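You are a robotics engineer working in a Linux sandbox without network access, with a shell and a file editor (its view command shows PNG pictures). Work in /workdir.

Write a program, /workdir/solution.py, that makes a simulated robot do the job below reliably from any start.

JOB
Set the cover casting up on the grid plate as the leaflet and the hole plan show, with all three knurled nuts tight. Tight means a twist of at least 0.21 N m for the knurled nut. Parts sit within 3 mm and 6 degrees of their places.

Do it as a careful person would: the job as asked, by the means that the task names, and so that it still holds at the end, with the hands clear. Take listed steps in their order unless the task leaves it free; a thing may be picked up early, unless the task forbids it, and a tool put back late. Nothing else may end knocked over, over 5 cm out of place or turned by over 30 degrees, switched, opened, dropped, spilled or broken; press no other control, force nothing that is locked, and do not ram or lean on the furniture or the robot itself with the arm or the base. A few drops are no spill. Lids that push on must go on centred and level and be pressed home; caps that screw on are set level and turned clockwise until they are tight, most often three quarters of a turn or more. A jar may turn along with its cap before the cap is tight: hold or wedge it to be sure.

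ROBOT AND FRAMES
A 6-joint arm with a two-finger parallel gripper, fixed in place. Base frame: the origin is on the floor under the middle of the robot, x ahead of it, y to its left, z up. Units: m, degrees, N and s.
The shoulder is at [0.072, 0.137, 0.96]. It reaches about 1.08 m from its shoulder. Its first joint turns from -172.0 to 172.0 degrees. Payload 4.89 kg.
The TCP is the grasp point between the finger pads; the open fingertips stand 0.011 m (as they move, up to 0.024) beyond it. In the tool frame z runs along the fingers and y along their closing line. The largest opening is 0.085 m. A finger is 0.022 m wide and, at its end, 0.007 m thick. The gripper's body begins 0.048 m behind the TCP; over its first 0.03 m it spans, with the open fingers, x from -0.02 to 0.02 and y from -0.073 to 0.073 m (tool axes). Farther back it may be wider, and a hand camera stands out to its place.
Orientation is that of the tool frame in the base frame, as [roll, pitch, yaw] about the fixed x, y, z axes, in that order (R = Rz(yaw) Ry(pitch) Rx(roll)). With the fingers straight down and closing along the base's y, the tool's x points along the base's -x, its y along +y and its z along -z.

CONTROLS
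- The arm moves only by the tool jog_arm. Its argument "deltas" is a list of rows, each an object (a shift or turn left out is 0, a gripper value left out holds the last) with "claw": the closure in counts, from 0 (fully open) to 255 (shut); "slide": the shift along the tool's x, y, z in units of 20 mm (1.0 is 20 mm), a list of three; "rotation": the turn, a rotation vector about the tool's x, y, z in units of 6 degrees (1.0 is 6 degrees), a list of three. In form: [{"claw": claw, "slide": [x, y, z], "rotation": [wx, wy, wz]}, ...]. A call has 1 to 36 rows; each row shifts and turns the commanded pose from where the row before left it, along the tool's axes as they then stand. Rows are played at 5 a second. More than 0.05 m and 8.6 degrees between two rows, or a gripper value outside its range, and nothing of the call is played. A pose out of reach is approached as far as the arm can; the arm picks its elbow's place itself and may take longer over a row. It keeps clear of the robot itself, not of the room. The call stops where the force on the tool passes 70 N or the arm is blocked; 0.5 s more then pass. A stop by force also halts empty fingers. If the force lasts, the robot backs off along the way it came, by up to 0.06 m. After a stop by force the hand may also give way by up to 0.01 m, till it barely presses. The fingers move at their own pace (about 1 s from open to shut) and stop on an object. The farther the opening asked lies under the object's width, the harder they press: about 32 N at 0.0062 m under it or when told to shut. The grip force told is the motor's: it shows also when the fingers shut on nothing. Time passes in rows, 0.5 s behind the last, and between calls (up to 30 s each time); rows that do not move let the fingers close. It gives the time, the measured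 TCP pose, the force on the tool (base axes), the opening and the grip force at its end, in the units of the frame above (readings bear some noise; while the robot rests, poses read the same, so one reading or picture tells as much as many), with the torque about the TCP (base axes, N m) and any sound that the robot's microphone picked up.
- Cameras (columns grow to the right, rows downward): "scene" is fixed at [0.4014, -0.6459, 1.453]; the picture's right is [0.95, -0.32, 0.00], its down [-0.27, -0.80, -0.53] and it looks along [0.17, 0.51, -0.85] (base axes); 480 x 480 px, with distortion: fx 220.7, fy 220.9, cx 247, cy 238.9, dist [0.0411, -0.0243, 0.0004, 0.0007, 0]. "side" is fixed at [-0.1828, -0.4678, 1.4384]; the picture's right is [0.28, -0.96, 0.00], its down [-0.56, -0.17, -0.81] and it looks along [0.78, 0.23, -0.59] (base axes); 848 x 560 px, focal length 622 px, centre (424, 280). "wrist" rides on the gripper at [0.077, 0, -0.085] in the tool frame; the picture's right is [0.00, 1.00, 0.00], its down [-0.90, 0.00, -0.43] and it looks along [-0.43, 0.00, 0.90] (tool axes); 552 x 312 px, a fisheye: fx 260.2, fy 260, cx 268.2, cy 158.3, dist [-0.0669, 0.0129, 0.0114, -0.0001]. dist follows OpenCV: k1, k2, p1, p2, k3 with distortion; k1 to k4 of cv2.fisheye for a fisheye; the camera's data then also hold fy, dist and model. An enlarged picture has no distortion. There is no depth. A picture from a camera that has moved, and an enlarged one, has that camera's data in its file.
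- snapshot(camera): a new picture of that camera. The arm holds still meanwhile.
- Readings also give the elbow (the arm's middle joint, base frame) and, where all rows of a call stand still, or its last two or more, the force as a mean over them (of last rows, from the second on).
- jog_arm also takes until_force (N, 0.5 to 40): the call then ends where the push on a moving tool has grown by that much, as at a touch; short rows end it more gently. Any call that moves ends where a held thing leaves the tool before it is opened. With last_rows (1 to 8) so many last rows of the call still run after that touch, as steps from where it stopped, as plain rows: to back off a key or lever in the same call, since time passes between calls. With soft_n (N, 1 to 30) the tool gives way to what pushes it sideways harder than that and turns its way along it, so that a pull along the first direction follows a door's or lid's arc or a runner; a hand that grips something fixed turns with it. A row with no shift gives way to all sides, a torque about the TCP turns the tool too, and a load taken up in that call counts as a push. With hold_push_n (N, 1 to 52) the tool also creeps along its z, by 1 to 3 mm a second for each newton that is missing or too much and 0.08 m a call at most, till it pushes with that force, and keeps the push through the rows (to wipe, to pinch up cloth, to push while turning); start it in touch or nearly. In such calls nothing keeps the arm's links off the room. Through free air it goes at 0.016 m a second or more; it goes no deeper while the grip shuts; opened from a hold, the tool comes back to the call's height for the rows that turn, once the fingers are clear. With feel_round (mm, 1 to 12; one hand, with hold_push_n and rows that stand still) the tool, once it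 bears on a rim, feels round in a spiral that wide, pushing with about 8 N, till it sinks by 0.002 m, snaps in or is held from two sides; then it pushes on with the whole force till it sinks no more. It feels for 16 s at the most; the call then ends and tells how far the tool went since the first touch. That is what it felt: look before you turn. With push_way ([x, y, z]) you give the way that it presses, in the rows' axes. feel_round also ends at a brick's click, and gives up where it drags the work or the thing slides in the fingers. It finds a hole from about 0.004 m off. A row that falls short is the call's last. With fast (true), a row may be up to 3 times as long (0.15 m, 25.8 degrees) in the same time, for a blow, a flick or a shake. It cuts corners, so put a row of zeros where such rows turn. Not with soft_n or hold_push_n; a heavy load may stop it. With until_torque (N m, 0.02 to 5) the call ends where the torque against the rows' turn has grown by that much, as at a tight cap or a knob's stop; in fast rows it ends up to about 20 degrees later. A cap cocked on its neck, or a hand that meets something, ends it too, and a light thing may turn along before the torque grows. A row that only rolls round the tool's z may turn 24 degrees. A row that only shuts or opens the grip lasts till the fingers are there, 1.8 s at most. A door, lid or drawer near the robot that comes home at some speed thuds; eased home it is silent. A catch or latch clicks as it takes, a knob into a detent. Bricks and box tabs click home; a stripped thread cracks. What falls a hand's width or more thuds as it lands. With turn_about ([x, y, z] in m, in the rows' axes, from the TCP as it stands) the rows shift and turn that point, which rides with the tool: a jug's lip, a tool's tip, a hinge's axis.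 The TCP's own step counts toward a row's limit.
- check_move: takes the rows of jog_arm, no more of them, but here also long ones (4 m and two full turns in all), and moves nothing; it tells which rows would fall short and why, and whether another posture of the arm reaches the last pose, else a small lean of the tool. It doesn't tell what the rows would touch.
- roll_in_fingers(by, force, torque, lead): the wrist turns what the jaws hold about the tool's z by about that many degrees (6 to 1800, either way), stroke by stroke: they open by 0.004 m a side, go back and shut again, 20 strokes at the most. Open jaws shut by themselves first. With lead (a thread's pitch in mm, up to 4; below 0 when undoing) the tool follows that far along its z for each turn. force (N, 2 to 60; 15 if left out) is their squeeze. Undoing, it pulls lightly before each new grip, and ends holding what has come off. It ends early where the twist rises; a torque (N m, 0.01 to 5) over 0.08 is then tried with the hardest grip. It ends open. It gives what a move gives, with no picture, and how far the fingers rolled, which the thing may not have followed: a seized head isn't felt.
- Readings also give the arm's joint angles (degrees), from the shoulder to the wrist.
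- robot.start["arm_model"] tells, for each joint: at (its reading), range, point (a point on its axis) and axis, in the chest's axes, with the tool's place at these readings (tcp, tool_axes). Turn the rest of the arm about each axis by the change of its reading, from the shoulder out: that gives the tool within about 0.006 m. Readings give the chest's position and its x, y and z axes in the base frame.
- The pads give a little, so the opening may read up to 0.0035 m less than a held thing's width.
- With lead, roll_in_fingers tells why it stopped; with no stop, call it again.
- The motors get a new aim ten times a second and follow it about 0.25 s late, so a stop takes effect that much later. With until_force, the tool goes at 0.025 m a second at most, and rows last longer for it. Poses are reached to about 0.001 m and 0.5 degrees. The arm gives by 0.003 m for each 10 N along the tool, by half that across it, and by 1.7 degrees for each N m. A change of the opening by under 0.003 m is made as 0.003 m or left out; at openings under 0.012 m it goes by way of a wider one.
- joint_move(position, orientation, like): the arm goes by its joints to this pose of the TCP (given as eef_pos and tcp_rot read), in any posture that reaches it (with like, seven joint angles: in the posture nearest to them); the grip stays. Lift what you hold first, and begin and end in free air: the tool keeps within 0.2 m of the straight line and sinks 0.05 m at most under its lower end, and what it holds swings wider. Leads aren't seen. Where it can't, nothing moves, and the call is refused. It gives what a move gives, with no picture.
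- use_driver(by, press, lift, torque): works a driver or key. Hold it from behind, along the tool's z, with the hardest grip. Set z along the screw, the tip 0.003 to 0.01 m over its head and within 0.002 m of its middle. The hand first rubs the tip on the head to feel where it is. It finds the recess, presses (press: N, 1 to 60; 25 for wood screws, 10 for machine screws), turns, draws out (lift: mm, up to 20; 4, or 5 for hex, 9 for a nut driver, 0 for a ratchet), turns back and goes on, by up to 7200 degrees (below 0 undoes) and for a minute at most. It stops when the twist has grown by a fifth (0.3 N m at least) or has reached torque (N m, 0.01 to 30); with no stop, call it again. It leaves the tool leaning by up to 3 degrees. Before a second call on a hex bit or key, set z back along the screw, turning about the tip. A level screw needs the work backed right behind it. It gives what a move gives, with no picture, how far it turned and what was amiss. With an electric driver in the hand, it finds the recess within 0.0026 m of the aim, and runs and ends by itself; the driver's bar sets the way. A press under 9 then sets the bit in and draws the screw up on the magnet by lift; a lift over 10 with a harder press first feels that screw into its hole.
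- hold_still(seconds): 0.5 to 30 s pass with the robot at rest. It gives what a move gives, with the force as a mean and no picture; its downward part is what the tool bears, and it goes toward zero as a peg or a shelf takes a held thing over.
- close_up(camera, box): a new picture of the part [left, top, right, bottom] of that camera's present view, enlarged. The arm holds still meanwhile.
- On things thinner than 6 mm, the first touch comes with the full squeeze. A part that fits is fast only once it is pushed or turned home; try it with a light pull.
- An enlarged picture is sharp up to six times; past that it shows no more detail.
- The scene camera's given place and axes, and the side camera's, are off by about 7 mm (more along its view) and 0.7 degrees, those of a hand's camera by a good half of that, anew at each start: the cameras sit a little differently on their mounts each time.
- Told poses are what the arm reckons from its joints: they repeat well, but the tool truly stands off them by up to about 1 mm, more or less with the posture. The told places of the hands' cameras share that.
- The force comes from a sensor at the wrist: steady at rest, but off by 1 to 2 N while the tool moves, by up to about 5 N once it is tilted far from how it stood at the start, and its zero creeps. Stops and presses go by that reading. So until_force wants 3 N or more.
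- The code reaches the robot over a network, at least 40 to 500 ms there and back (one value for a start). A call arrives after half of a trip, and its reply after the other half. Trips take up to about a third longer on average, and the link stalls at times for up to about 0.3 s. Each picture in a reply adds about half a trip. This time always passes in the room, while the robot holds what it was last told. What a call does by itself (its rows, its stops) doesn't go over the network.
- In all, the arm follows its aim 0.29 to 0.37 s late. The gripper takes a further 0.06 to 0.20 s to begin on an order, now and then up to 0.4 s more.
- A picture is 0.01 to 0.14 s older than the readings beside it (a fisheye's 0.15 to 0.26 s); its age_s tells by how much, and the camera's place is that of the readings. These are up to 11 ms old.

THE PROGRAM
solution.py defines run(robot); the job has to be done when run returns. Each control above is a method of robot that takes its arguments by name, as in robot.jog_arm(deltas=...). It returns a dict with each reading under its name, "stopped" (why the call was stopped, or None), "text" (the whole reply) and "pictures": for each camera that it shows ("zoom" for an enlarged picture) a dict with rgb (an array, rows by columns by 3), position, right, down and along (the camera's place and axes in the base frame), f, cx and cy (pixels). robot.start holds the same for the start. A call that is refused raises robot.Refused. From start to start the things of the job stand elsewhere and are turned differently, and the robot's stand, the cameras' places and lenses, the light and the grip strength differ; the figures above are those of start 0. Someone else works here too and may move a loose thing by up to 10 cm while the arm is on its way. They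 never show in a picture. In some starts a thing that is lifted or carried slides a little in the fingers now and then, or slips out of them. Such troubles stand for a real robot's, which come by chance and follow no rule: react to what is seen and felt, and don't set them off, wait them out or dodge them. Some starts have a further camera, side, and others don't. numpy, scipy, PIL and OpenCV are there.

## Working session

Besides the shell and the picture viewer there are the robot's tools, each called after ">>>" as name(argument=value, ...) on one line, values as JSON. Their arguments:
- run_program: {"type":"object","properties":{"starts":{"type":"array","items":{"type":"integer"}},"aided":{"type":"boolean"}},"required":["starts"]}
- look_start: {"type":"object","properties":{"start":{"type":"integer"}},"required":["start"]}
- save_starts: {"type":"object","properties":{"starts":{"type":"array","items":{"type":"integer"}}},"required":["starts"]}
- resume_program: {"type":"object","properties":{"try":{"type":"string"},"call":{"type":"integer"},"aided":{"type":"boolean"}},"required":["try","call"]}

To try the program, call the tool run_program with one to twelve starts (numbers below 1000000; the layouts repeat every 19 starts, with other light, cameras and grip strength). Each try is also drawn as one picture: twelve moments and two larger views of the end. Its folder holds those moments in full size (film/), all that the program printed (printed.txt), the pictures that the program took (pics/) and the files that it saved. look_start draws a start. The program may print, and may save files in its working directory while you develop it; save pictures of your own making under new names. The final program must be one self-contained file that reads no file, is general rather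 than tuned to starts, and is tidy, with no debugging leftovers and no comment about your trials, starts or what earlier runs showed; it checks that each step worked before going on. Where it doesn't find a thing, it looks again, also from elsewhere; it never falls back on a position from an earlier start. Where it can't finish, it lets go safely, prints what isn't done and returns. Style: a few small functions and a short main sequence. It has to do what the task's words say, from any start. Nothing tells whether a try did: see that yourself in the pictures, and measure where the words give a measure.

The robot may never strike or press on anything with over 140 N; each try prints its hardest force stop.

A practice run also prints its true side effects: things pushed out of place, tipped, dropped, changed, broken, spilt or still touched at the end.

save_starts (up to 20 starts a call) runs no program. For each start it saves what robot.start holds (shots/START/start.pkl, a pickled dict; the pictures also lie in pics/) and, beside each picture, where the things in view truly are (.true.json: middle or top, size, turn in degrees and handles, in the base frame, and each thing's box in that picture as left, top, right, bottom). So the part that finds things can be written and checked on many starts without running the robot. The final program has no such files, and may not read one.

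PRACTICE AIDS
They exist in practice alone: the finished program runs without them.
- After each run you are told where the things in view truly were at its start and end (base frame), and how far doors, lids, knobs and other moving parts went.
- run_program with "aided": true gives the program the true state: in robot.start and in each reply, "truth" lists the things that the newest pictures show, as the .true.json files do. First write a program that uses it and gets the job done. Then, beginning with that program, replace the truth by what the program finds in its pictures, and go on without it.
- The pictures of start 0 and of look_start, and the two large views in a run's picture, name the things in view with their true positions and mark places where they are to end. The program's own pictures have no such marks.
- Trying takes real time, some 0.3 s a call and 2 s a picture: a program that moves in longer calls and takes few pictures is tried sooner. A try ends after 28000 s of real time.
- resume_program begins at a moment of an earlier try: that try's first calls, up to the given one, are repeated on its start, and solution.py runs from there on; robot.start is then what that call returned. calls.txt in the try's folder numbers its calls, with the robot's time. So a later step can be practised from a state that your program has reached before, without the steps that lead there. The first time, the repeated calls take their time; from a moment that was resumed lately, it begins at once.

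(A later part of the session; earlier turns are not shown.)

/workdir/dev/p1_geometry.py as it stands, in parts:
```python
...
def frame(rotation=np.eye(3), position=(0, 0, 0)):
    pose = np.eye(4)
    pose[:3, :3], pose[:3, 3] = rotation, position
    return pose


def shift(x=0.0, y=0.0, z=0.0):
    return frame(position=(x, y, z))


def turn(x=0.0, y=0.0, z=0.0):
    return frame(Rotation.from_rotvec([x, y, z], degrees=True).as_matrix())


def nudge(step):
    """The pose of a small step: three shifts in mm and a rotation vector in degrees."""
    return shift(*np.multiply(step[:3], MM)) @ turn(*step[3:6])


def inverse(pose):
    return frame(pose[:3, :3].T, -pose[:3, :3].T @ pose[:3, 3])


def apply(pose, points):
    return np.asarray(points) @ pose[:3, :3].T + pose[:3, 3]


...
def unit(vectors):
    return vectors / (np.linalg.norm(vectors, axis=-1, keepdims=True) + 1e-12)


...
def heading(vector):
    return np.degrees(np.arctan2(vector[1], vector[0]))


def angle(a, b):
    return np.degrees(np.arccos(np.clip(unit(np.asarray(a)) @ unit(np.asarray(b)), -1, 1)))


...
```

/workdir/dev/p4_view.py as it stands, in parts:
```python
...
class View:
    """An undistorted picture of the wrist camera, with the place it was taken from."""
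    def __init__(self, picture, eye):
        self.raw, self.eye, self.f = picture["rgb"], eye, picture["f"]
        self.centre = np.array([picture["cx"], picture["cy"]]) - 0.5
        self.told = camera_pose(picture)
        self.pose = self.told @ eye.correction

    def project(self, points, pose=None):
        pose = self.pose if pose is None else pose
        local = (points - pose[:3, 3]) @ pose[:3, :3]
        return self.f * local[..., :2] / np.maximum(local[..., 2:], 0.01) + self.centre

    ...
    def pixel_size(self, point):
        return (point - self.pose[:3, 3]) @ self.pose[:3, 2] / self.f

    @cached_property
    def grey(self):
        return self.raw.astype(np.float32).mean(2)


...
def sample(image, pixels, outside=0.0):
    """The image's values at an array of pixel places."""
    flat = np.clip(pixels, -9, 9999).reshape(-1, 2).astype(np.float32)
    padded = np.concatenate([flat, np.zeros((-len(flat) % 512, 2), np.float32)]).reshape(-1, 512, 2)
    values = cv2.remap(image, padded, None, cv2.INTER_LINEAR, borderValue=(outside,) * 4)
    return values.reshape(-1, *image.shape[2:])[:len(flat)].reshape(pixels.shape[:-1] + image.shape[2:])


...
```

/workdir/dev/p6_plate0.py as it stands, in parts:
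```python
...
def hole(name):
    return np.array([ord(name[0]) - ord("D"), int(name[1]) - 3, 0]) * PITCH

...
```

```bash
cd /workdir
cat > dev/data.py <<'EOF'
import pickle, json, types, glob
for f in sorted(glob.glob("/workdir/dev/p[0-9]_*.py")):
    exec(compile(open(f).read(),f,"exec"))
STARTS=[0,1,2,3,5,8,13,15,18]
def load(s,run="006"):
    d=pickle.load(open(f"/workdir/runs/{run}_start{s}/log.pkl","rb"))
    st=dict(d["start"]); st["pictures"]={"wrist":d["wrist"]}
    arm=Arm(types.SimpleNamespace(start=st)); eye=Eye(arm)
    return d,arm,eye
def truth(s): return json.load(open(f"/workdir/shots/{s%19}/pics/000_side.true.json"))["things"]
EOF
python3 - <<'EOF'
exec(open('/workdir/dev/data.py').read())
out=[]
for s in STARTS:
    d,arm,eye=load(s); P=d['plate']
    vs=[View(z,eye) for z in d['log'] if z['tag']=='wide']
    t=[]
    for v in vs:
        g=np.array([[u,w,-.022] for u in np.arange(-.45,.45,.01) for w in np.arange(-.2,.1,.01)])
        c=sample(v.raw.astype('f4'),v.project(apply(P,g))); c=c[c.sum(1)>0]; c=c[c[:,0]>1.15*c[:,2]]; t.append(np.median(c,0))
    v=vs[2]; c=sample(v.raw.astype('f4'),v.project(apply(P,[hole(h)+[.02,.0,0] for h in HOLES[:-5]])))
    print(s,np.round(t,0).astype(int).tolist(),np.median(c,0).round(0),round(v.f))
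    out.append(np.hstack([cv2.resize(vs[i].raw[40:440,:,::-1],None,fx=.55,fy=.55,interpolation=cv2.INTER_AREA) for i in (1,3)]))
cv2.imwrite('/workdir/v/a.png',np.vstack([np.hstack(out[i*3:i*3+3]) for i in range(3)]))
EOF
```

```text
0 [[102, 83, 66], [127, 105, 85], [109, 89, 72], [111, 91, 73], [116, 95, 77]] [171. 169. 171.] 328
1 [[114, 96, 79], [116, 99, 83], [97, 81, 66], [102, 86, 70], [117, 100, 84]] [165. 168. 174.] 328
2 [[142, 119, 99], [151, 131, 112], [109, 92, 76], [116, 98, 81], [151, 130, 110]] [194. 200. 208.] 330
3 [[144, 119, 99], [143, 121, 102], [129, 108, 89], [124, 103, 86], [157, 132, 112]] [222. 222. 229.] 328
5 [[133, 108, 86], [144, 119, 97], [123, 99, 78], [120, 98, 78], [140, 115, 93]] [205. 202. 203.] 328
8 [[143, 112, 86], [148, 118, 92], [138, 108, 84], [125, 98, 76], [148, 118, 92]] [228. 219. 216.] 328
13 [[122, 104, 80], [127, 111, 88], [124, 106, 79], [118, 100, 76], [140, 122, 96]] [215. 223. 219.] 330
15 [[145, 121, 97], [157, 132, 109], [139, 116, 93], [152, 127, 103], [156, 132, 108]] [226. 226. 229.] 330
18 [[202, 163, 127], [177, 146, 115], [171, 137, 106], [159, 128, 99], [189, 159, 124]] [252. 252. 250.] 330
```

View /workdir/v/a.png

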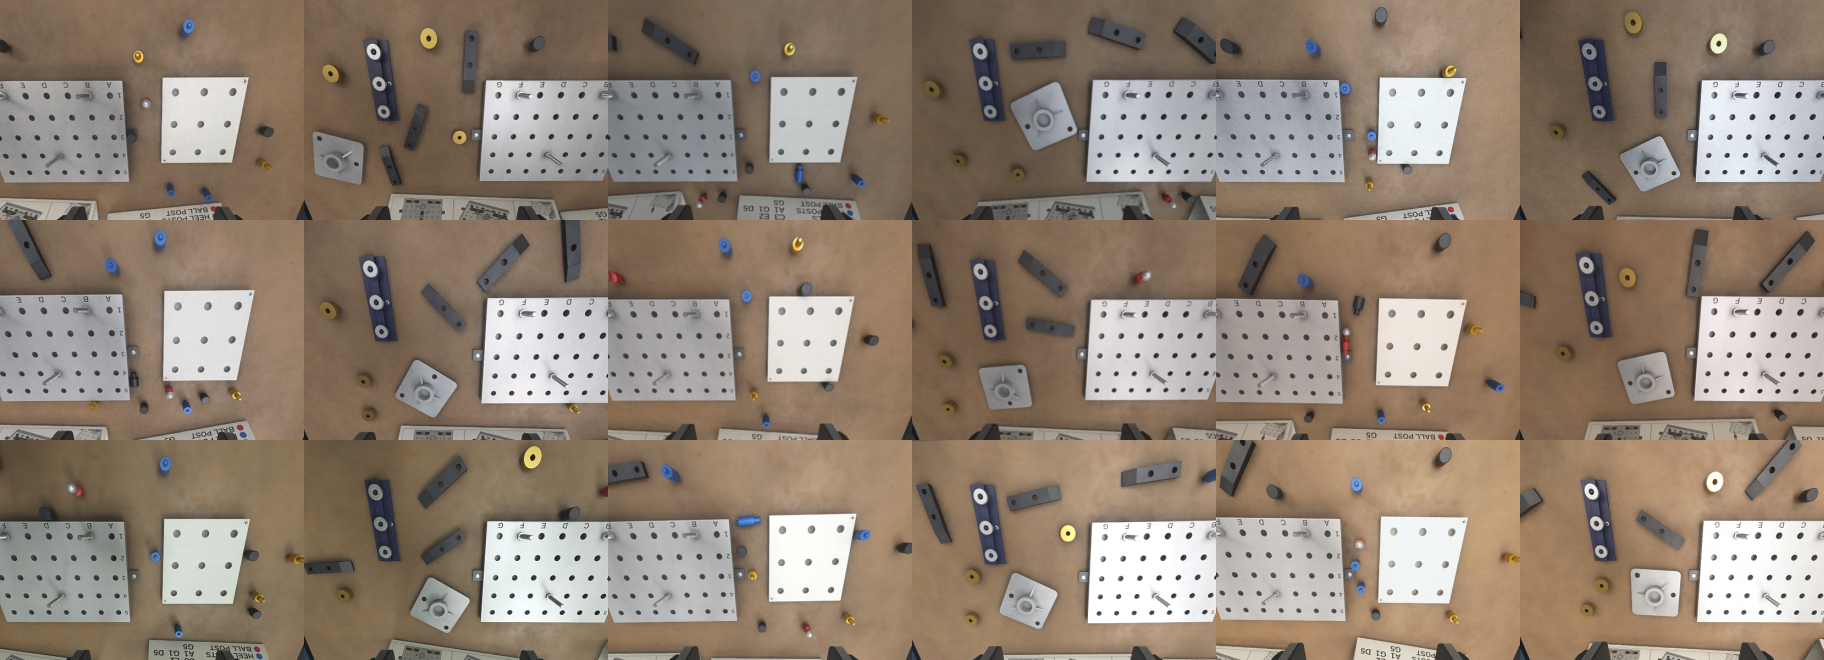

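```bash
cd /workdir; rm dev/p6_plate0.py; cat > dev/p2_shapes.py <<'EOF'

# ---------------------------------------------------------------- shapes (given in mm)

def ring(radius, z, x=0, y=0):
    steps = np.radians(np.arange(0, 360, 10))
    return np.column_stack([x + radius * np.cos(steps), y + radius * np.sin(steps), np.full(36, z)]) * MM


def lathe(*profile, x=0, y=0):
    """A convex turned piece, from (height, radius) pairs."""
    return np.vstack([ring(radius, z, x, y) for z, radius in profile])


def block(xs, ys, zs):
    return np.array(list(product(xs, ys, zs))) * MM


def card(width):
    """A card that leans back on its foot, and the room under it."""
    side = [(0, 0), (150, 260), (190, 0)]
    face, foot = ([[x, y, z] for x in (-width / 2, width / 2) for y, z in edge] for edge in (side[:2], side))
    return Shape("pale", [np.array(face) * MM], extras=[np.array(foot) * MM])


@dataclass
class Shape:
    """Convex pieces of one colour, further pieces of other looks, and rims of holes that open upward."""
    colour: str
    pieces: list
    extras: list = field(default_factory=list)
    holes: list = field(default_factory=list)

    @cached_property
    def corners(self):
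        return np.vstack(self.pieces + self.extras)

    @cached_property
    def middle(self):
        return (self.corners.min(0) + self.corners.max(0)) / 2

    @cached_property
    def radius(self):
        return np.linalg.norm(self.corners - self.middle, axis=1).max()

    @cached_property
    def skin(self):
        """Points all over the surface, for clearance checks."""
        clouds = []
        for piece in self.pieces + self.extras:
            cell = np.clip(np.ptp(piece, axis=0).max() / 50, 2.5 * MM, 8 * MM)
            for a, b, c in piece[ConvexHull(piece).simplices]:
                shares = np.linspace(0, 1, int(np.linalg.norm([b - a, c - a, c - b], axis=1).max() / cell * 1.5) + 2)
                s, t = (grid.reshape(-1, 1) for grid in np.meshgrid(shares, shares))
                clouds.append((np.round((a + s * (1 - t) * (b - a) + s * t * (c - a)) / cell), a + s * (1 - t) * (b - a) + s * t * (c - a)))
        cells, points = (np.vstack(column) for column in zip(*clouds))
        outermost = np.argsort(-np.linalg.norm(points - self.middle, axis=1))
        return points[outermost][np.unique(cells[outermost], axis=0, return_index=True)[1]]


PITCH = 40
PLATE_HEIGHT = 22 * MM
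STUDS = ("B1", "F1", "D4")
HOLES = [column + row for column in "ABCDEFG" for row in "12345" if column + row not in STUDS]


def grid_place(name):
    """Where a hole of the plan lies on the plate, in mm."""
    return dict(x=(ord(name[0]) - ord("D")) * PITCH, y=(int(name[1]) - 3) * PITCH)


SPIGOT = lathe((0, 4.6), (1.5, 5.6), (12, 5.6))
BALL = lathe(*[(45 - 8 * np.cos(a), 8 * np.sin(a)) for a in np.radians(np.arange(10, 180, 20))])
SHAPES = {
    "plate": Shape("pale", [], holes=[ring(6, 0, **grid_place(name)) for name in HOLES],
                   extras=[block((-145, 145), (-105, 105), (-22, 0))]
                   + [block((145 * side, 165 * side), (-11, 11), (-22, -17)) for side in (-1, 1)]
                   + [lathe((-17, 5), (-14, 5), x=156 * side) for side in (-1, 1)]
                   + [lathe((0, 7.5), (6, 7.5), **grid_place(name)) for name in STUDS]
                   + [lathe((0, 4), (66, 4), **grid_place(name)) for name in STUDS]),
    "sheet": card(420),
    "plan": card(300),
    "rack": Shape("pale", [block((-70, 70), (-70, 70), (0, 20))]),
    "holder": Shape("navy", [block((-70, 70), (-21, 21), (0, 3)), block((-68, 68), (-6.5, 6.5), (3, 12))]),
    "casting": Shape("pale", [np.vstack([lathe((0, 9), (10, 9), x=x, y=y) for x, y in product((-44, 44), repeat=2)]),
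                              lathe((10, 17), (32, 17))],
                     holes=[ring(5.3, 10, -40, 40), ring(5.3, 10, 40, 0), ring(11, 32)]),
    "washer": Shape("pale", [lathe((0, 11.5), (0.5, 12), (6.5, 12), (7, 11.5))], holes=[ring(5.2, 7)]),
    "clamp": Shape("dark", [np.vstack([block((-50, 28), (-11, 11), (0, 12)), block((48,), (-11, 11), (0, 5))])],
                   holes=[ring(4.6, 12), ring(4.6, 12, x=-40)]),
    "nut": Shape("brass", [lathe((0, 10), (4, 10)), lathe((4, 14), (18, 14))], holes=[ring(4.2, 18)]),
    "button": Shape("dark", [SPIGOT, lathe((12, 10), (31, 10), (32, 9))]),
    "dowel": Shape("brass", [SPIGOT, lathe((12, 9), (29, 9)), lathe((29, 5), (40, 5), (47, 2.3))]),
    "heel": Shape("blue", [SPIGOT, lathe((12, 9), (42, 9)), lathe((42, 3.5), (45.5, 3.5), (48, 2))]),
    "ball": Shape("red", [SPIGOT, lathe((12, 9), (26, 9), (30, 3.5)), lathe((30, 3.5), (38, 3.5))], extras=[BALL]),
}


def tip_depth(opening):
    """How far the fingertips stand beyond the TCP."""
    return np.sqrt(0.057 ** 2 - (opening / 2 - 0.005) ** 2) - 0.0328


def hand_boxes(opening):
    """The hand as boxes [low corner, high corner] in the tool frame; the camera comes last."""
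    half, tip = opening / 2 / MM, tip_depth(opening) / MM
    finger = [((-11, half, tip - 38), (11, half + 7.5, tip)),
              ((-8, half, tip - 38), (8, half + 13.5, tip - 4)),
              ((-14, half, tip - 55), (14, half + 32, tip - 37)),
              ((-20, half * 0.6, -92), (20, max(half + 32, 66), tip - 50))]
    mirrored = [((x0, -y1, z0), (x1, -y0, z1)) for (x0, y0, z0), (x1, y1, z1) in finger]
    body = [((-20, -42, -92), (20, 42, -48)), ((-38, -38, -200), (38, 38, -88)),
            ((-57, -16, -122), (-30, 16, -78)), ((30, -14, -125), (99, 14, -78))]
    return np.array(finger + mirrored + body) * MM

EOF
python3 - <<'EOF'
s=open('/workdir/dev/p4_view.py').read()
s=s.replace('''        self.pose = self.told @ eye.correction

''','''        self.hand, self.opening = self.told @ inverse(eye.mount), eye.arm.opening

    @property
    def pose(self):
        return self.told @ self.eye.correction

''')
s=s.replace('''        return (point - self.pose[:3, 3]) @ self.pose[:3, 2] / self.f

    @cached_property
    def grey(self):
        return self.raw.astype(np.float32).mean(2)
''','''        return max((point - self.pose[:3, 3]) @ self.pose[:3, 2], 0.05) / self.f

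    def shows(self, points, against_hand=False):
        """Which points are in the picture and not behind the hand (nor before it, if so asked)."""
        pixels = self.project(points)
        inside = ((pixels > 3) & (pixels < np.array(self.raw.shape[1::-1]) - 4)).all(-1)
        to_hand = inverse(self.hand)
        origin = apply(to_hand, self.pose[:3, 3])
        rays = apply(to_hand, points)[..., None, None, :] - origin + 1e-9
        cuts = (hand_boxes(self.opening)[:-1] - origin) / rays
        enter, leave = cuts.min(-2).max(-1), cuts.max(-2).min(-1)
        return inside & ~((enter < leave) & (enter > 0) & ((enter < 0.98) | against_hand)).any(-1)

    @cached_property
    def rgb(self):
        return cv2.GaussianBlur(self.raw.astype(np.float32), None, 0.7) * self.eye.balance

    @cached_property
    def grey(self):
        return self.rgb.mean(2)

    @cached_property
    def colours(self):
        """For each colour of the job's things, how much each pixel looks like it (0 to 1)."""
        red, green, blue = np.log(self.rgb + 10).transpose(2, 0, 1)
        warm, gold, cold = red - green, green - blue, blue - red
        neutral = ramp(abs(cold), 0.27, 0.13) * ramp(abs(gold - warm), 0.25, 0.15)
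        wood = ramp(abs(cold + 0.36), 0.2, 0.13) * ramp(abs(gold - warm), 0.18, 0.1) * ramp(self.grey, 35, 50)
        plenty = (wood > 0.5).mean() > 0.08
        level = np.median(self.grey[wood > 0.5]) if plenty else 0.5 * np.percentile(self.grey, 80)
        bright = ramp(self.grey / level, 0.95, 1.25)
        return {"wood": wood, "pale": neutral * bright, "dark": neutral * (1 - bright),
                "brass": ramp(gold - warm, 0.1, 0.26) * ramp(-cold, 0.05, 0.2), "red": ramp(warm - gold, 0.2, 0.5),
                "blue": ramp(cold, 0.1, 0.35) * ramp(-warm, 0.06, 0.18),
                "navy": ramp(cold, 0.05, 0.25) * ramp(-warm, 0.25, 0.15)}


def ramp(values, none, full):
    return np.clip((values - none) / (full - none), 0, 1)
''')
open('/workdir/dev/p4_view.py','w').write(s)
EOF
cat > dev/p5_fit.py <<'EOF'

# ---------------------------------------------------------------- fitting shapes to pictures

def rim(points, view, spacing):
    """Evenly spread points of a convex piece's outline, their outward normals in the picture, and its polygon."""
    pixels = view.project(points)
    order = cv2.convexHull(pixels.astype(np.float32), returnPoints=False).ravel()
    order = np.append(order, order[0])
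    sides = np.diff(pixels[order], axis=0)
    walked = np.append(0, np.cumsum(np.linalg.norm(sides, axis=1)))
    stops = np.linspace(0, walked[-1], int(np.clip(walked[-1] / spacing, 12, 150)), endpoint=False) + 1e-6
    normals = unit(sides)[:, ::-1] * [1, -1]
    spread = np.column_stack([np.interp(stops, walked, axis) for axis in points[order].T])
    side = np.clip(np.searchsorted(walked, stops) - 1, 0, len(sides) - 1)
    return spread, normals[side], (normals, (normals * pixels[order[:-1]]).sum(1))


def outline(shape, pose, view, spacing=1.5 * MM):
    """The visible edges of a shape: points, their normals in the picture, and which are rims of holes."""
    size = view.pixel_size(apply(pose, shape.middle))
    spacing = max(spacing / size, 2)
    solids = [rim(apply(pose, piece), view, spacing) for piece in shape.pieces + shape.extras * (shape.colour == "red")]
    found = []
    for points, normals, own in solids[:len(shape.pieces)]:
        probes = view.project(points) + normals * (0.5 + 0.5 * MM / size)
        free = np.ones(len(points), bool)
        for _, _, polygon in solids:
            free &= (probes @ polygon[0].T > polygon[1]).any(1)
        found.append((points[free], normals[free], np.zeros(free.sum(), bool)))
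    if angle(pose[:3, 2], view.pose[:3, 3] - pose[:3, 3]) < 70:
        for points, normals, _ in (rim(apply(pose, hole), view, spacing) for hole in shape.holes):
            found.append((points, -normals, np.ones(len(points), bool)))
    if not found:
        return np.zeros((0, 3)), np.zeros((0, 2)), np.zeros(0, bool)
    points, normals, is_hole = (np.concatenate(column) for column in zip(*found))
    shown = view.shows(points, against_hand=shape.colour == "dark")
    return points[shown], normals[shown], is_hole[shown]


@dataclass
class Edges:
    """Points of a shape (in its own frame) and the picture's edges that were found for them."""
    view: View
    points: np.ndarray
    normals: np.ndarray
    pixels: np.ndarray
    noise: float
    sought: int

    def misses(self, pose, camera=None):
        gaps = self.view.project(apply(pose, self.points), camera) - self.pixels
        return (gaps * self.normals).sum(1) / self.noise


def find_edges(shape, pose, view, search):
    """Looks across the outline for the step from the shape's colour to something else."""
    points, normals, is_hole = outline(shape, pose, view)
    size = view.pixel_size(apply(pose, shape.middle))
    reach, gap = int(search / size + 2.5), int(np.clip(0.4 * MM / size, 2, 4))
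    pixels = view.project(points)
    if len(points) == 0:
        return Edges(view, points, normals, pixels, 1.0, 0)
    lines = pixels[:, None] + np.arange(-reach - gap, reach + gap + 1)[:, None] * normals[:, None]
    rgb, like = sample(view.rgb, lines), sample(view.colours[shape.colour], lines)
    step = rgb[:, gap - 1:-gap - 1] - rgb[:, gap + 1:lines.shape[1] - gap + 1]
    into_hole = np.maximum(step.mean(2), 0) * np.sqrt(3)
    off_shape = np.linalg.norm(step, axis=2) * np.clip(2 * (like[:, :-2 * gap] - like[:, 2 * gap:]), 0, 1)
    strength = np.where(is_hole[:, None], into_hole, off_shape)
    strength *= np.exp(-0.5 * (np.arange(-reach, reach + 1) / reach) ** 2)
    best = strength[:, 1:-1].argmax(1) + 1
    before, peak, after = (strength[np.arange(len(best)), best + k] for k in (-1, 0, 1))
    good = (peak > 5) & (peak >= before) & (peak >= after)
    offset = best - reach + 0.5 * (after - before) / np.maximum(2 * peak - before - after, 1e-6)
    return Edges(view, apply(inverse(pose), points[good]), normals[good], (pixels + offset[:, None] * normals)[good],
                 0.35 + 0.1 * MM / size, len(points))


def robust_step(misses, step, slack, spread):
    """The step that explains the edges best, with outliers set aside and slack as its prior."""
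    for _ in range(4):
        errors = misses(step)
        slopes = np.column_stack([(misses(step + 0.01 * axis) - errors) / 0.01 for axis in np.eye(len(step))])
        weights = min(1, 40 / max(len(errors), 1)) / (1 + (errors / spread) ** 2)
        normal = slopes.T @ (slopes * weights[:, None]) + np.diag(1 / slack ** 2)
        step = step - np.linalg.solve(normal, slopes.T @ (errors * weights) + step / slack ** 2)
    return step


def fit(shape, pose, views, slack, search=4 * MM, axes=np.eye(4)):
    """Refines a pose; slack is how far it may be off (mm, degrees) along and about the given axes.

    Returns the pose and the share of its outline that the pictures bear out.
    """
    pivot = frame(axes[:3, :3], apply(pose, shape.middle))
    rest = inverse(pivot) @ pose
    step, slack = np.zeros(6), np.array(slack, float)
    for reach, spread in ((search, 8), (search * 0.7, 5), (search * 0.4, 3), (1 * MM, 1.5), (0.7 * MM, 1.5)):
        edges = [find_edges(shape, pivot @ nudge(step) @ rest, view, reach) for view in views]

        def misses(trial):
            return np.concatenate([edge.misses(pivot @ nudge(trial) @ rest) for edge in edges])

        step = robust_step(misses, step, slack, spread)
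    return pivot @ nudge(step) @ rest, (abs(misses(step)) < 3).sum() / max(sum(edge.sought for edge in edges), 20)

EOF
cat > dev/viz.py <<'EOF'
def draw(view, items, scale=1, extras=False):
    im=cv2.resize(np.ascontiguousarray(view.raw[...,::-1]),None,fx=scale,fy=scale,interpolation=cv2.INTER_CUBIC)
    for it in items:
        shape,pose=it[:2]; shape=SHAPES[shape] if isinstance(shape,str) else shape
        if extras:
            for pc in shape.extras:
                pts,_,_=rim(apply(pose,pc),view,3)
                for u in (view.project(pts)+.5)*scale: cv2.circle(im,(int(u[0]),int(u[1])),0,(255,0,255),-1)
        pts,n,h=outline(shape,pose,view,0.7*MM)
        for u in (view.project(pts)+.5)*scale: cv2.circle(im,(int(u[0]),int(u[1])),0 if scale<2 else 1,(0,255,0),-1)
        if len(it)>2:
            u=view.project(apply(pose,shape.middle))*scale
            if abs(u).max()<5000: cv2.putText(im,it[2],(int(u[0])+8,int(u[1])-8),0,.38,(0,255,255),1)
    return im
def tile(ims,n,path):
    ims=list(ims); h=max(i.shape[0] for i in ims); w=max(i.shape[1] for i in ims)
    ims=[np.pad(i,((0,h-i.shape[0]),(0,w-i.shape[1]),(0,0))) for i in ims]; ims+=[ims[0]*0]*(-len(ims)%n)
    cv2.imwrite(path,np.vstack([np.hstack(ims[i:i+n]) for i in range(0,len(ims),n)]))
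EOF
echo 'exec(open("/workdir/dev/viz.py").read())' >> dev/data.py
cat > dev/dims.py <<'EOF'
exec(open('/workdir/dev/data.py').read())
d,arm,eye=load(0); L=pickle.load(open('/workdir/runs/004_start0/log.pkl','rb')); x=np.load('/workdir/dev/cal0.npy')
eye.correction=frame(Rotation.from_rotvec(x[9:]).as_matrix(),x[6:9])
T={"casting":[0.417,-0.587,.74,29],"clamp":[0.493,-0.246,0.74,-48],"washer":[0.361,-0.353,0.752,0],"nut":[0.4145,-0.2735,0.74,0],"button":[0.554,-0.146,0.74,0],"heel":[0.766,0.095,0.74,0],"dowel":[0.736,0.01,0.74,0],"ball":[0.797,-0.034,0.74,0]}
def mk(kind,v):
    S=lambda v: lathe((0,v[0]-1),(1.5,v[0]),(12,v[0]))
    if kind=="button": return Shape("dark",[S(v),lathe((v[1],v[2]),(31,v[2]),(32,v[2]-1))])
    if kind=="heel": return Shape("blue",[S(v),lathe((v[1],v[2]),(v[3],v[2])),lathe((42,v[4]),(v[5],v[4]),(48,2))])
    if kind=="dowel": return Shape("brass",[S(v),lathe((v[1],v[2]),(v[3],v[2])),lathe((25,v[4]),(v[5],v[4]),(47,2.3))])
    if kind=="ball": return Shape("red",[S(v),lathe((v[1],v[2]),(v[3],v[2]),(v[4],3.5)),lathe((28,v[5]),(38,v[5]))],extras=[BALL])
    if kind=="nut": return Shape("brass",[lathe((0,v[0]),(v[1],v[0])),lathe((v[1],v[2]),(v[3],v[2]))],holes=[ring(v[4],v[3])])
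    if kind=="washer": return Shape("pale",[lathe((0,11.5),(.5,12),(6.5,12),(7,11.5))],holes=[ring(v[0],7)])
    if kind=="clamp": return Shape("dark",[np.vstack([block((v[0],v[1]),(-11,11),(0,12)),block((v[0]+98,),(-11,11),(0,v[2]))])],holes=[ring(v[3],12),ring(v[4],12,x=v[5])])
    if kind=="casting": return Shape("pale",[np.vstack([lathe((0,v[0]),(v[1],v[0]),x=a*(53-v[0]),y=b*(53-v[0])) for a,b in product((-1,1),repeat=2)])],holes=[ring(v[2],v[1],v[3],v[4]),ring(v[2],v[1],v[5],v[6]),ring(v[7],32,v[8],v[9])])
V={"button":[5.6,12,10],"heel":[5.6,12,9,42,3.5,45.5],"dowel":[5.6,12,9,29,5,40],"ball":[5.6,12,9,26,30,3.5],"nut":[10,4,14,18,4.2],"washer":[5.2],"clamp":[-50,28,5,4.6,4.6,-40],"casting":[9,10,5.3,-40,40,40,0,11,0,0]}
ims=[]
for kind,t in T.items():
    vs=[View(z,eye) for z in L if z['tag']==kind]; v=np.array(V[kind],float)
    best=max((fit(mk(kind,v),shift(*t[:3])@turn(z=t[3]+a),vs,[3,3,.01,.01,.01,5]) for a in ((0,90,180,270) if kind=="casting" else (0,180) if kind=="clamp" else (0,))),key=lambda r:r[1]); pose=best[0]
    def cost(v,pose):
        es=[find_edges(mk(kind,v),pose,w,1.2*MM) for w in vs]; m=np.concatenate([e.misses(pose) for e in es]); n=sum(e.sought for e in es)
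        return (np.minimum(abs(m),5).sum()+5*(n-len(m)))/n
    for st in (2,1,1,.5,.5,.25,.1):
        for i in range(len(v)):
            c=[(cost(v+k*st*np.eye(len(v))[i],pose)+1e-3*abs(k),k) for k in (-1,0,1)]; v[i]+=min(c)[1]*st
        pose,q=fit(mk(kind,v),pose,vs,[3,3,.01,.01,.01,5],1.5*MM)
    print(kind,v.round(2),pose[:3,3].round(4),round(heading(pose[:3,0]),1),round(q,2))
    ims.append(draw(vs[1],[(mk(kind,v),pose)],extras=True)[40:520,60:500])
tile(ims,4,'/workdir/v/a.png')
EOF
time python3 dev/dims.py
```

```text
casting [  8.5   10.5    5.8  -39.75  40.    40.35   0.15  13.75   0.5    0.  ] [ 0.4164 -0.5884  0.74  ] 28.7 0.68
clamp [-51.    24.     5.15   4.85   4.6  -39.9 ] [ 0.494 -0.248  0.74 ] -47.7 0.94
washer [5.2] [ 0.3599 -0.3543  0.752 ] 25.9 0.74
nut [ 8.5   4.85 14.35 17.75  4.35] [ 0.4155 -0.2714  0.74  ] 30.9 0.93
button [ 5.   12.65 10.  ] [ 0.5533 -0.1471  0.74  ] 3.8 0.83
heel [ 1.6 11.9  8.6 42.5  3.4 46.6] [0.7654 0.0932 0.74  ] 21.0 0.75
dowel [ 5.35 12.4   8.75 28.15  4.9  41.5 ] [0.735  0.0086 0.74  ] 35.0 0.97
ball [ 5.25 12.25  9.   26.   30.65  3.4 ] [ 0.7965 -0.0351  0.74  ] -7.4 0.84
real	0m12.795s
user	0m11.811s
sys	0m1.053s
```

View /workdir/v/a.png

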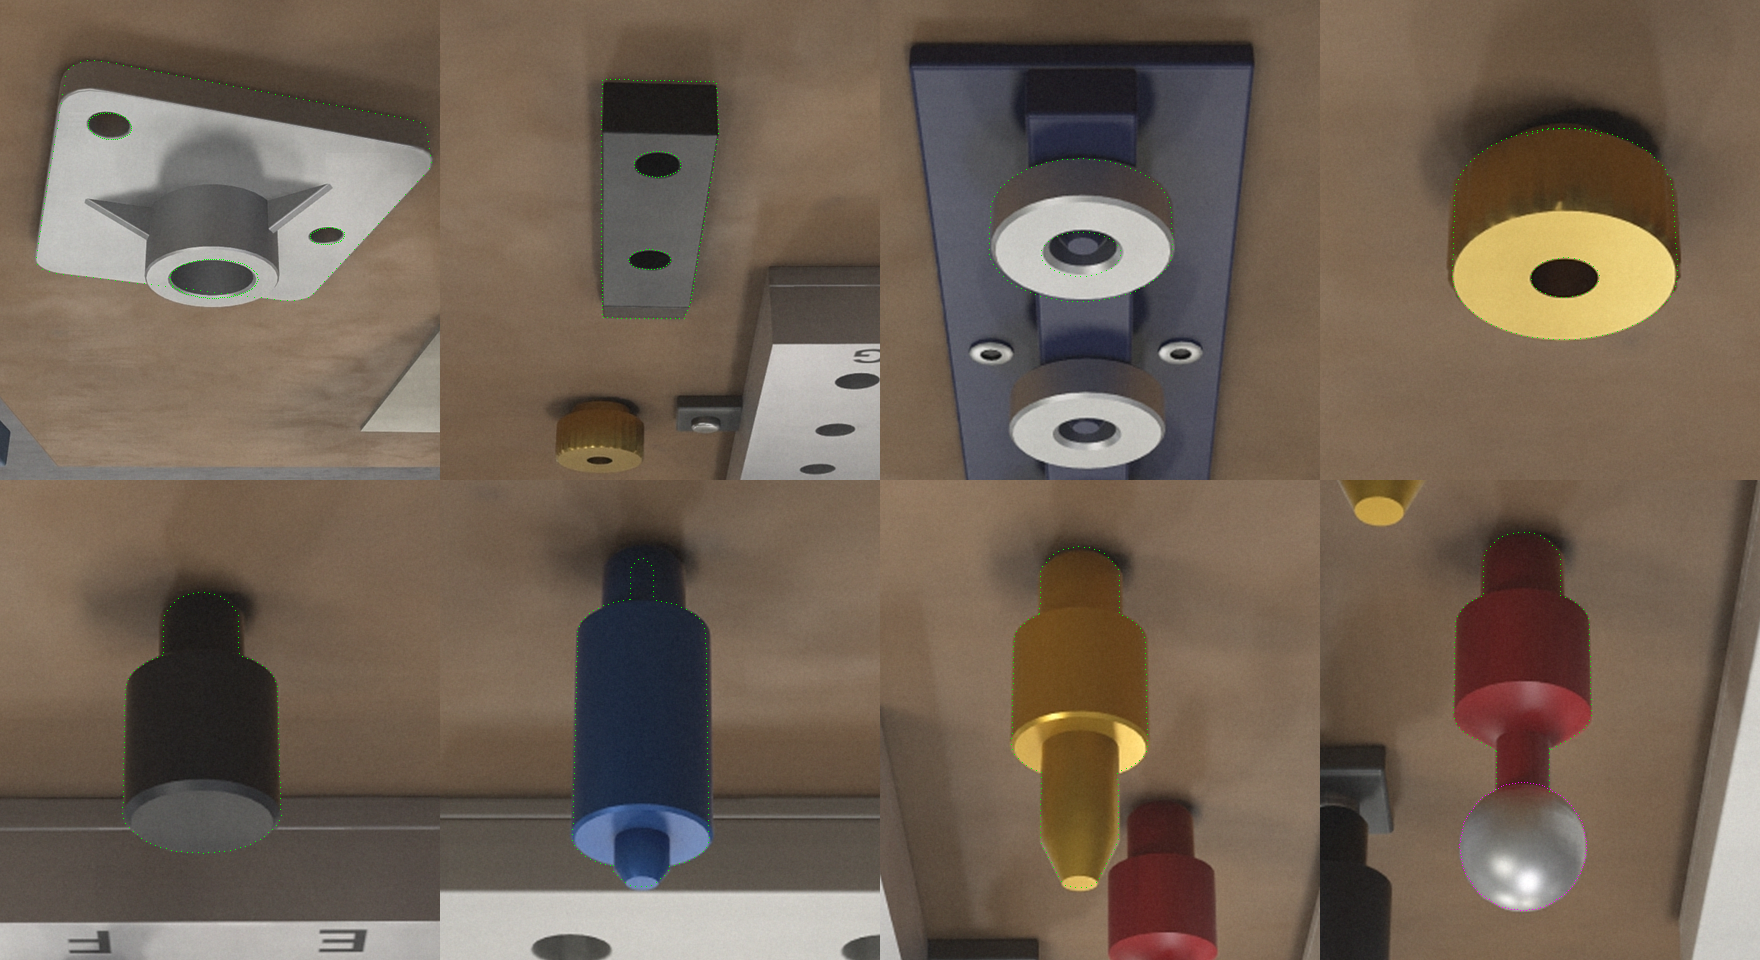

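```bash
cd /workdir; python3 - <<'EOF'
exec(open('/workdir/dev/data.py').read())
L=pickle.load(open('/workdir/runs/004_start0/log.pkl','rb'))
print(L[20]['rgb'][240,190:206].tolist()); print(L[20]['rgb'][130,218:234].tolist())
print(L[22]['rgb'][230,187:203].tolist())
z=L[9]; print(z['f'],z['position'])
g=z['rgb'].mean(2); print(np.round(g[277,200:240]).astype(int).tolist(), np.round(g[277,308:345]).astype(int).tolist())
EOF
python3 - <<'EOF'
s=open('/workdir/dev/p5_fit.py').read()
s=s.replace("int(np.clip(0.4 * MM / size, 2, 4))","int(max(1.1 * MM / size, 2))")
s=s.replace("    step = rgb[:, gap - 1:-gap - 1] - rgb[:, gap + 1:lines.shape[1] - gap + 1]\n","    step = (rgb[:, :-2] - rgb[:, 2:])[:, gap - 1:gap + 2 * reach]\n")
open('/workdir/dev/p5_fit.py','w').write(s)
s=open('/workdir/dev/dims.py').read()
s=s.replace('lathe((0,v[0]),(v[1],v[0]),x=a','lathe((v[1],v[0]),x=a').replace('[lathe((0,11.5),(.5,12),(6.5,12),(7,11.5))],holes=[ring(v[0],7)]','[ring(v[1],7)],holes=[ring(v[0],7)]').replace('"washer":[5.2]','"washer":[5.2,11.5]').replace("[5.6,12","[5.4,12")
open('/workdir/dev/dims.py','w').write(s)
EOF
python3 dev/dims.py
```

```text
[[127, 107, 88], [126, 106, 88], [122, 104, 85], [125, 105, 91], [111, 96, 87], [89, 79, 78], [69, 65, 71], [57, 57, 68], [53, 54, 68], [49, 53, 68], [45, 51, 67], [45, 48, 66], [40, 45, 64], [41, 47, 64], [40, 46, 62], [40, 46, 62]]
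[[72, 64, 54], [74, 65, 57], [72, 64, 57], [70, 60, 55], [66, 57, 50], [61, 53, 49], [54, 48, 48], [47, 44, 44], [43, 40, 41], [42, 40, 43], [40, 39, 45], [36, 36, 41], [35, 37, 43], [35, 36, 43], [31, 35, 43], [32, 34, 41]]
[[133, 113, 92], [132, 111, 90], [134, 112, 91], [136, 114, 91], [133, 108, 81], [126, 99, 65], [118, 87, 50], [115, 82, 44], [115, 82, 41], [112, 81, 36], [109, 79, 35], [107, 75, 31], [110, 77, 33], [111, 78, 34], [113, 78, 35], [114, 80, 36]]
669.1 [ 0.415  -0.5875  0.9746]
[129, 127, 128, 128, 99, 126, 176, 170, 171, 170, 171, 170, 167, 167, 168, 167, 168, 169, 166, 166, 167, 171, 168, 167, 168, 170, 176, 122, 95, 101, 106, 108, 111, 113, 139, 147, 144, 146, 145, 149] [95, 95, 97, 98, 94, 95, 102, 97, 111, 177, 189, 187, 183, 181, 182, 185, 185, 187, 186, 185, 186, 185, 184, 183, 186, 185, 185, 184, 188, 192, 174, 104, 160, 195, 186, 188, 187]
casting [  8.    10.1    5.8  -39.65  39.25  40.5   -0.5   13.1   -0.15  -0.15] [ 0.416  -0.5878  0.74  ] 28.8 0.74
clamp [-51.    25.     5.1    4.85   4.6  -39.9 ] [ 0.494  -0.2481  0.74  ] -47.7 0.85
washer [ 5.35 11.4 ] [ 0.3598 -0.354   0.752 ] 17.1 0.93
nut [ 7.5   4.6  14.25 17.85  4.35] [ 0.4155 -0.2713  0.74  ] 22.9 0.92
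button [ 5.4  12.75 10.  ] [ 0.5532 -0.1471  0.74  ] 11.8 0.94
heel [ 0.65 12.1   8.6  42.5   3.6  46.  ] [0.7653 0.0932 0.74  ] -2.0 0.88
dowel [ 5.55 12.25  8.75 27.85  5.   41.25] [0.7351 0.0086 0.74  ] 8.1 0.96
ball [ 5.55 12.    9.   26.   29.1   3.4 ] [ 0.7967 -0.0353  0.74  ] -3.6 0.6
```

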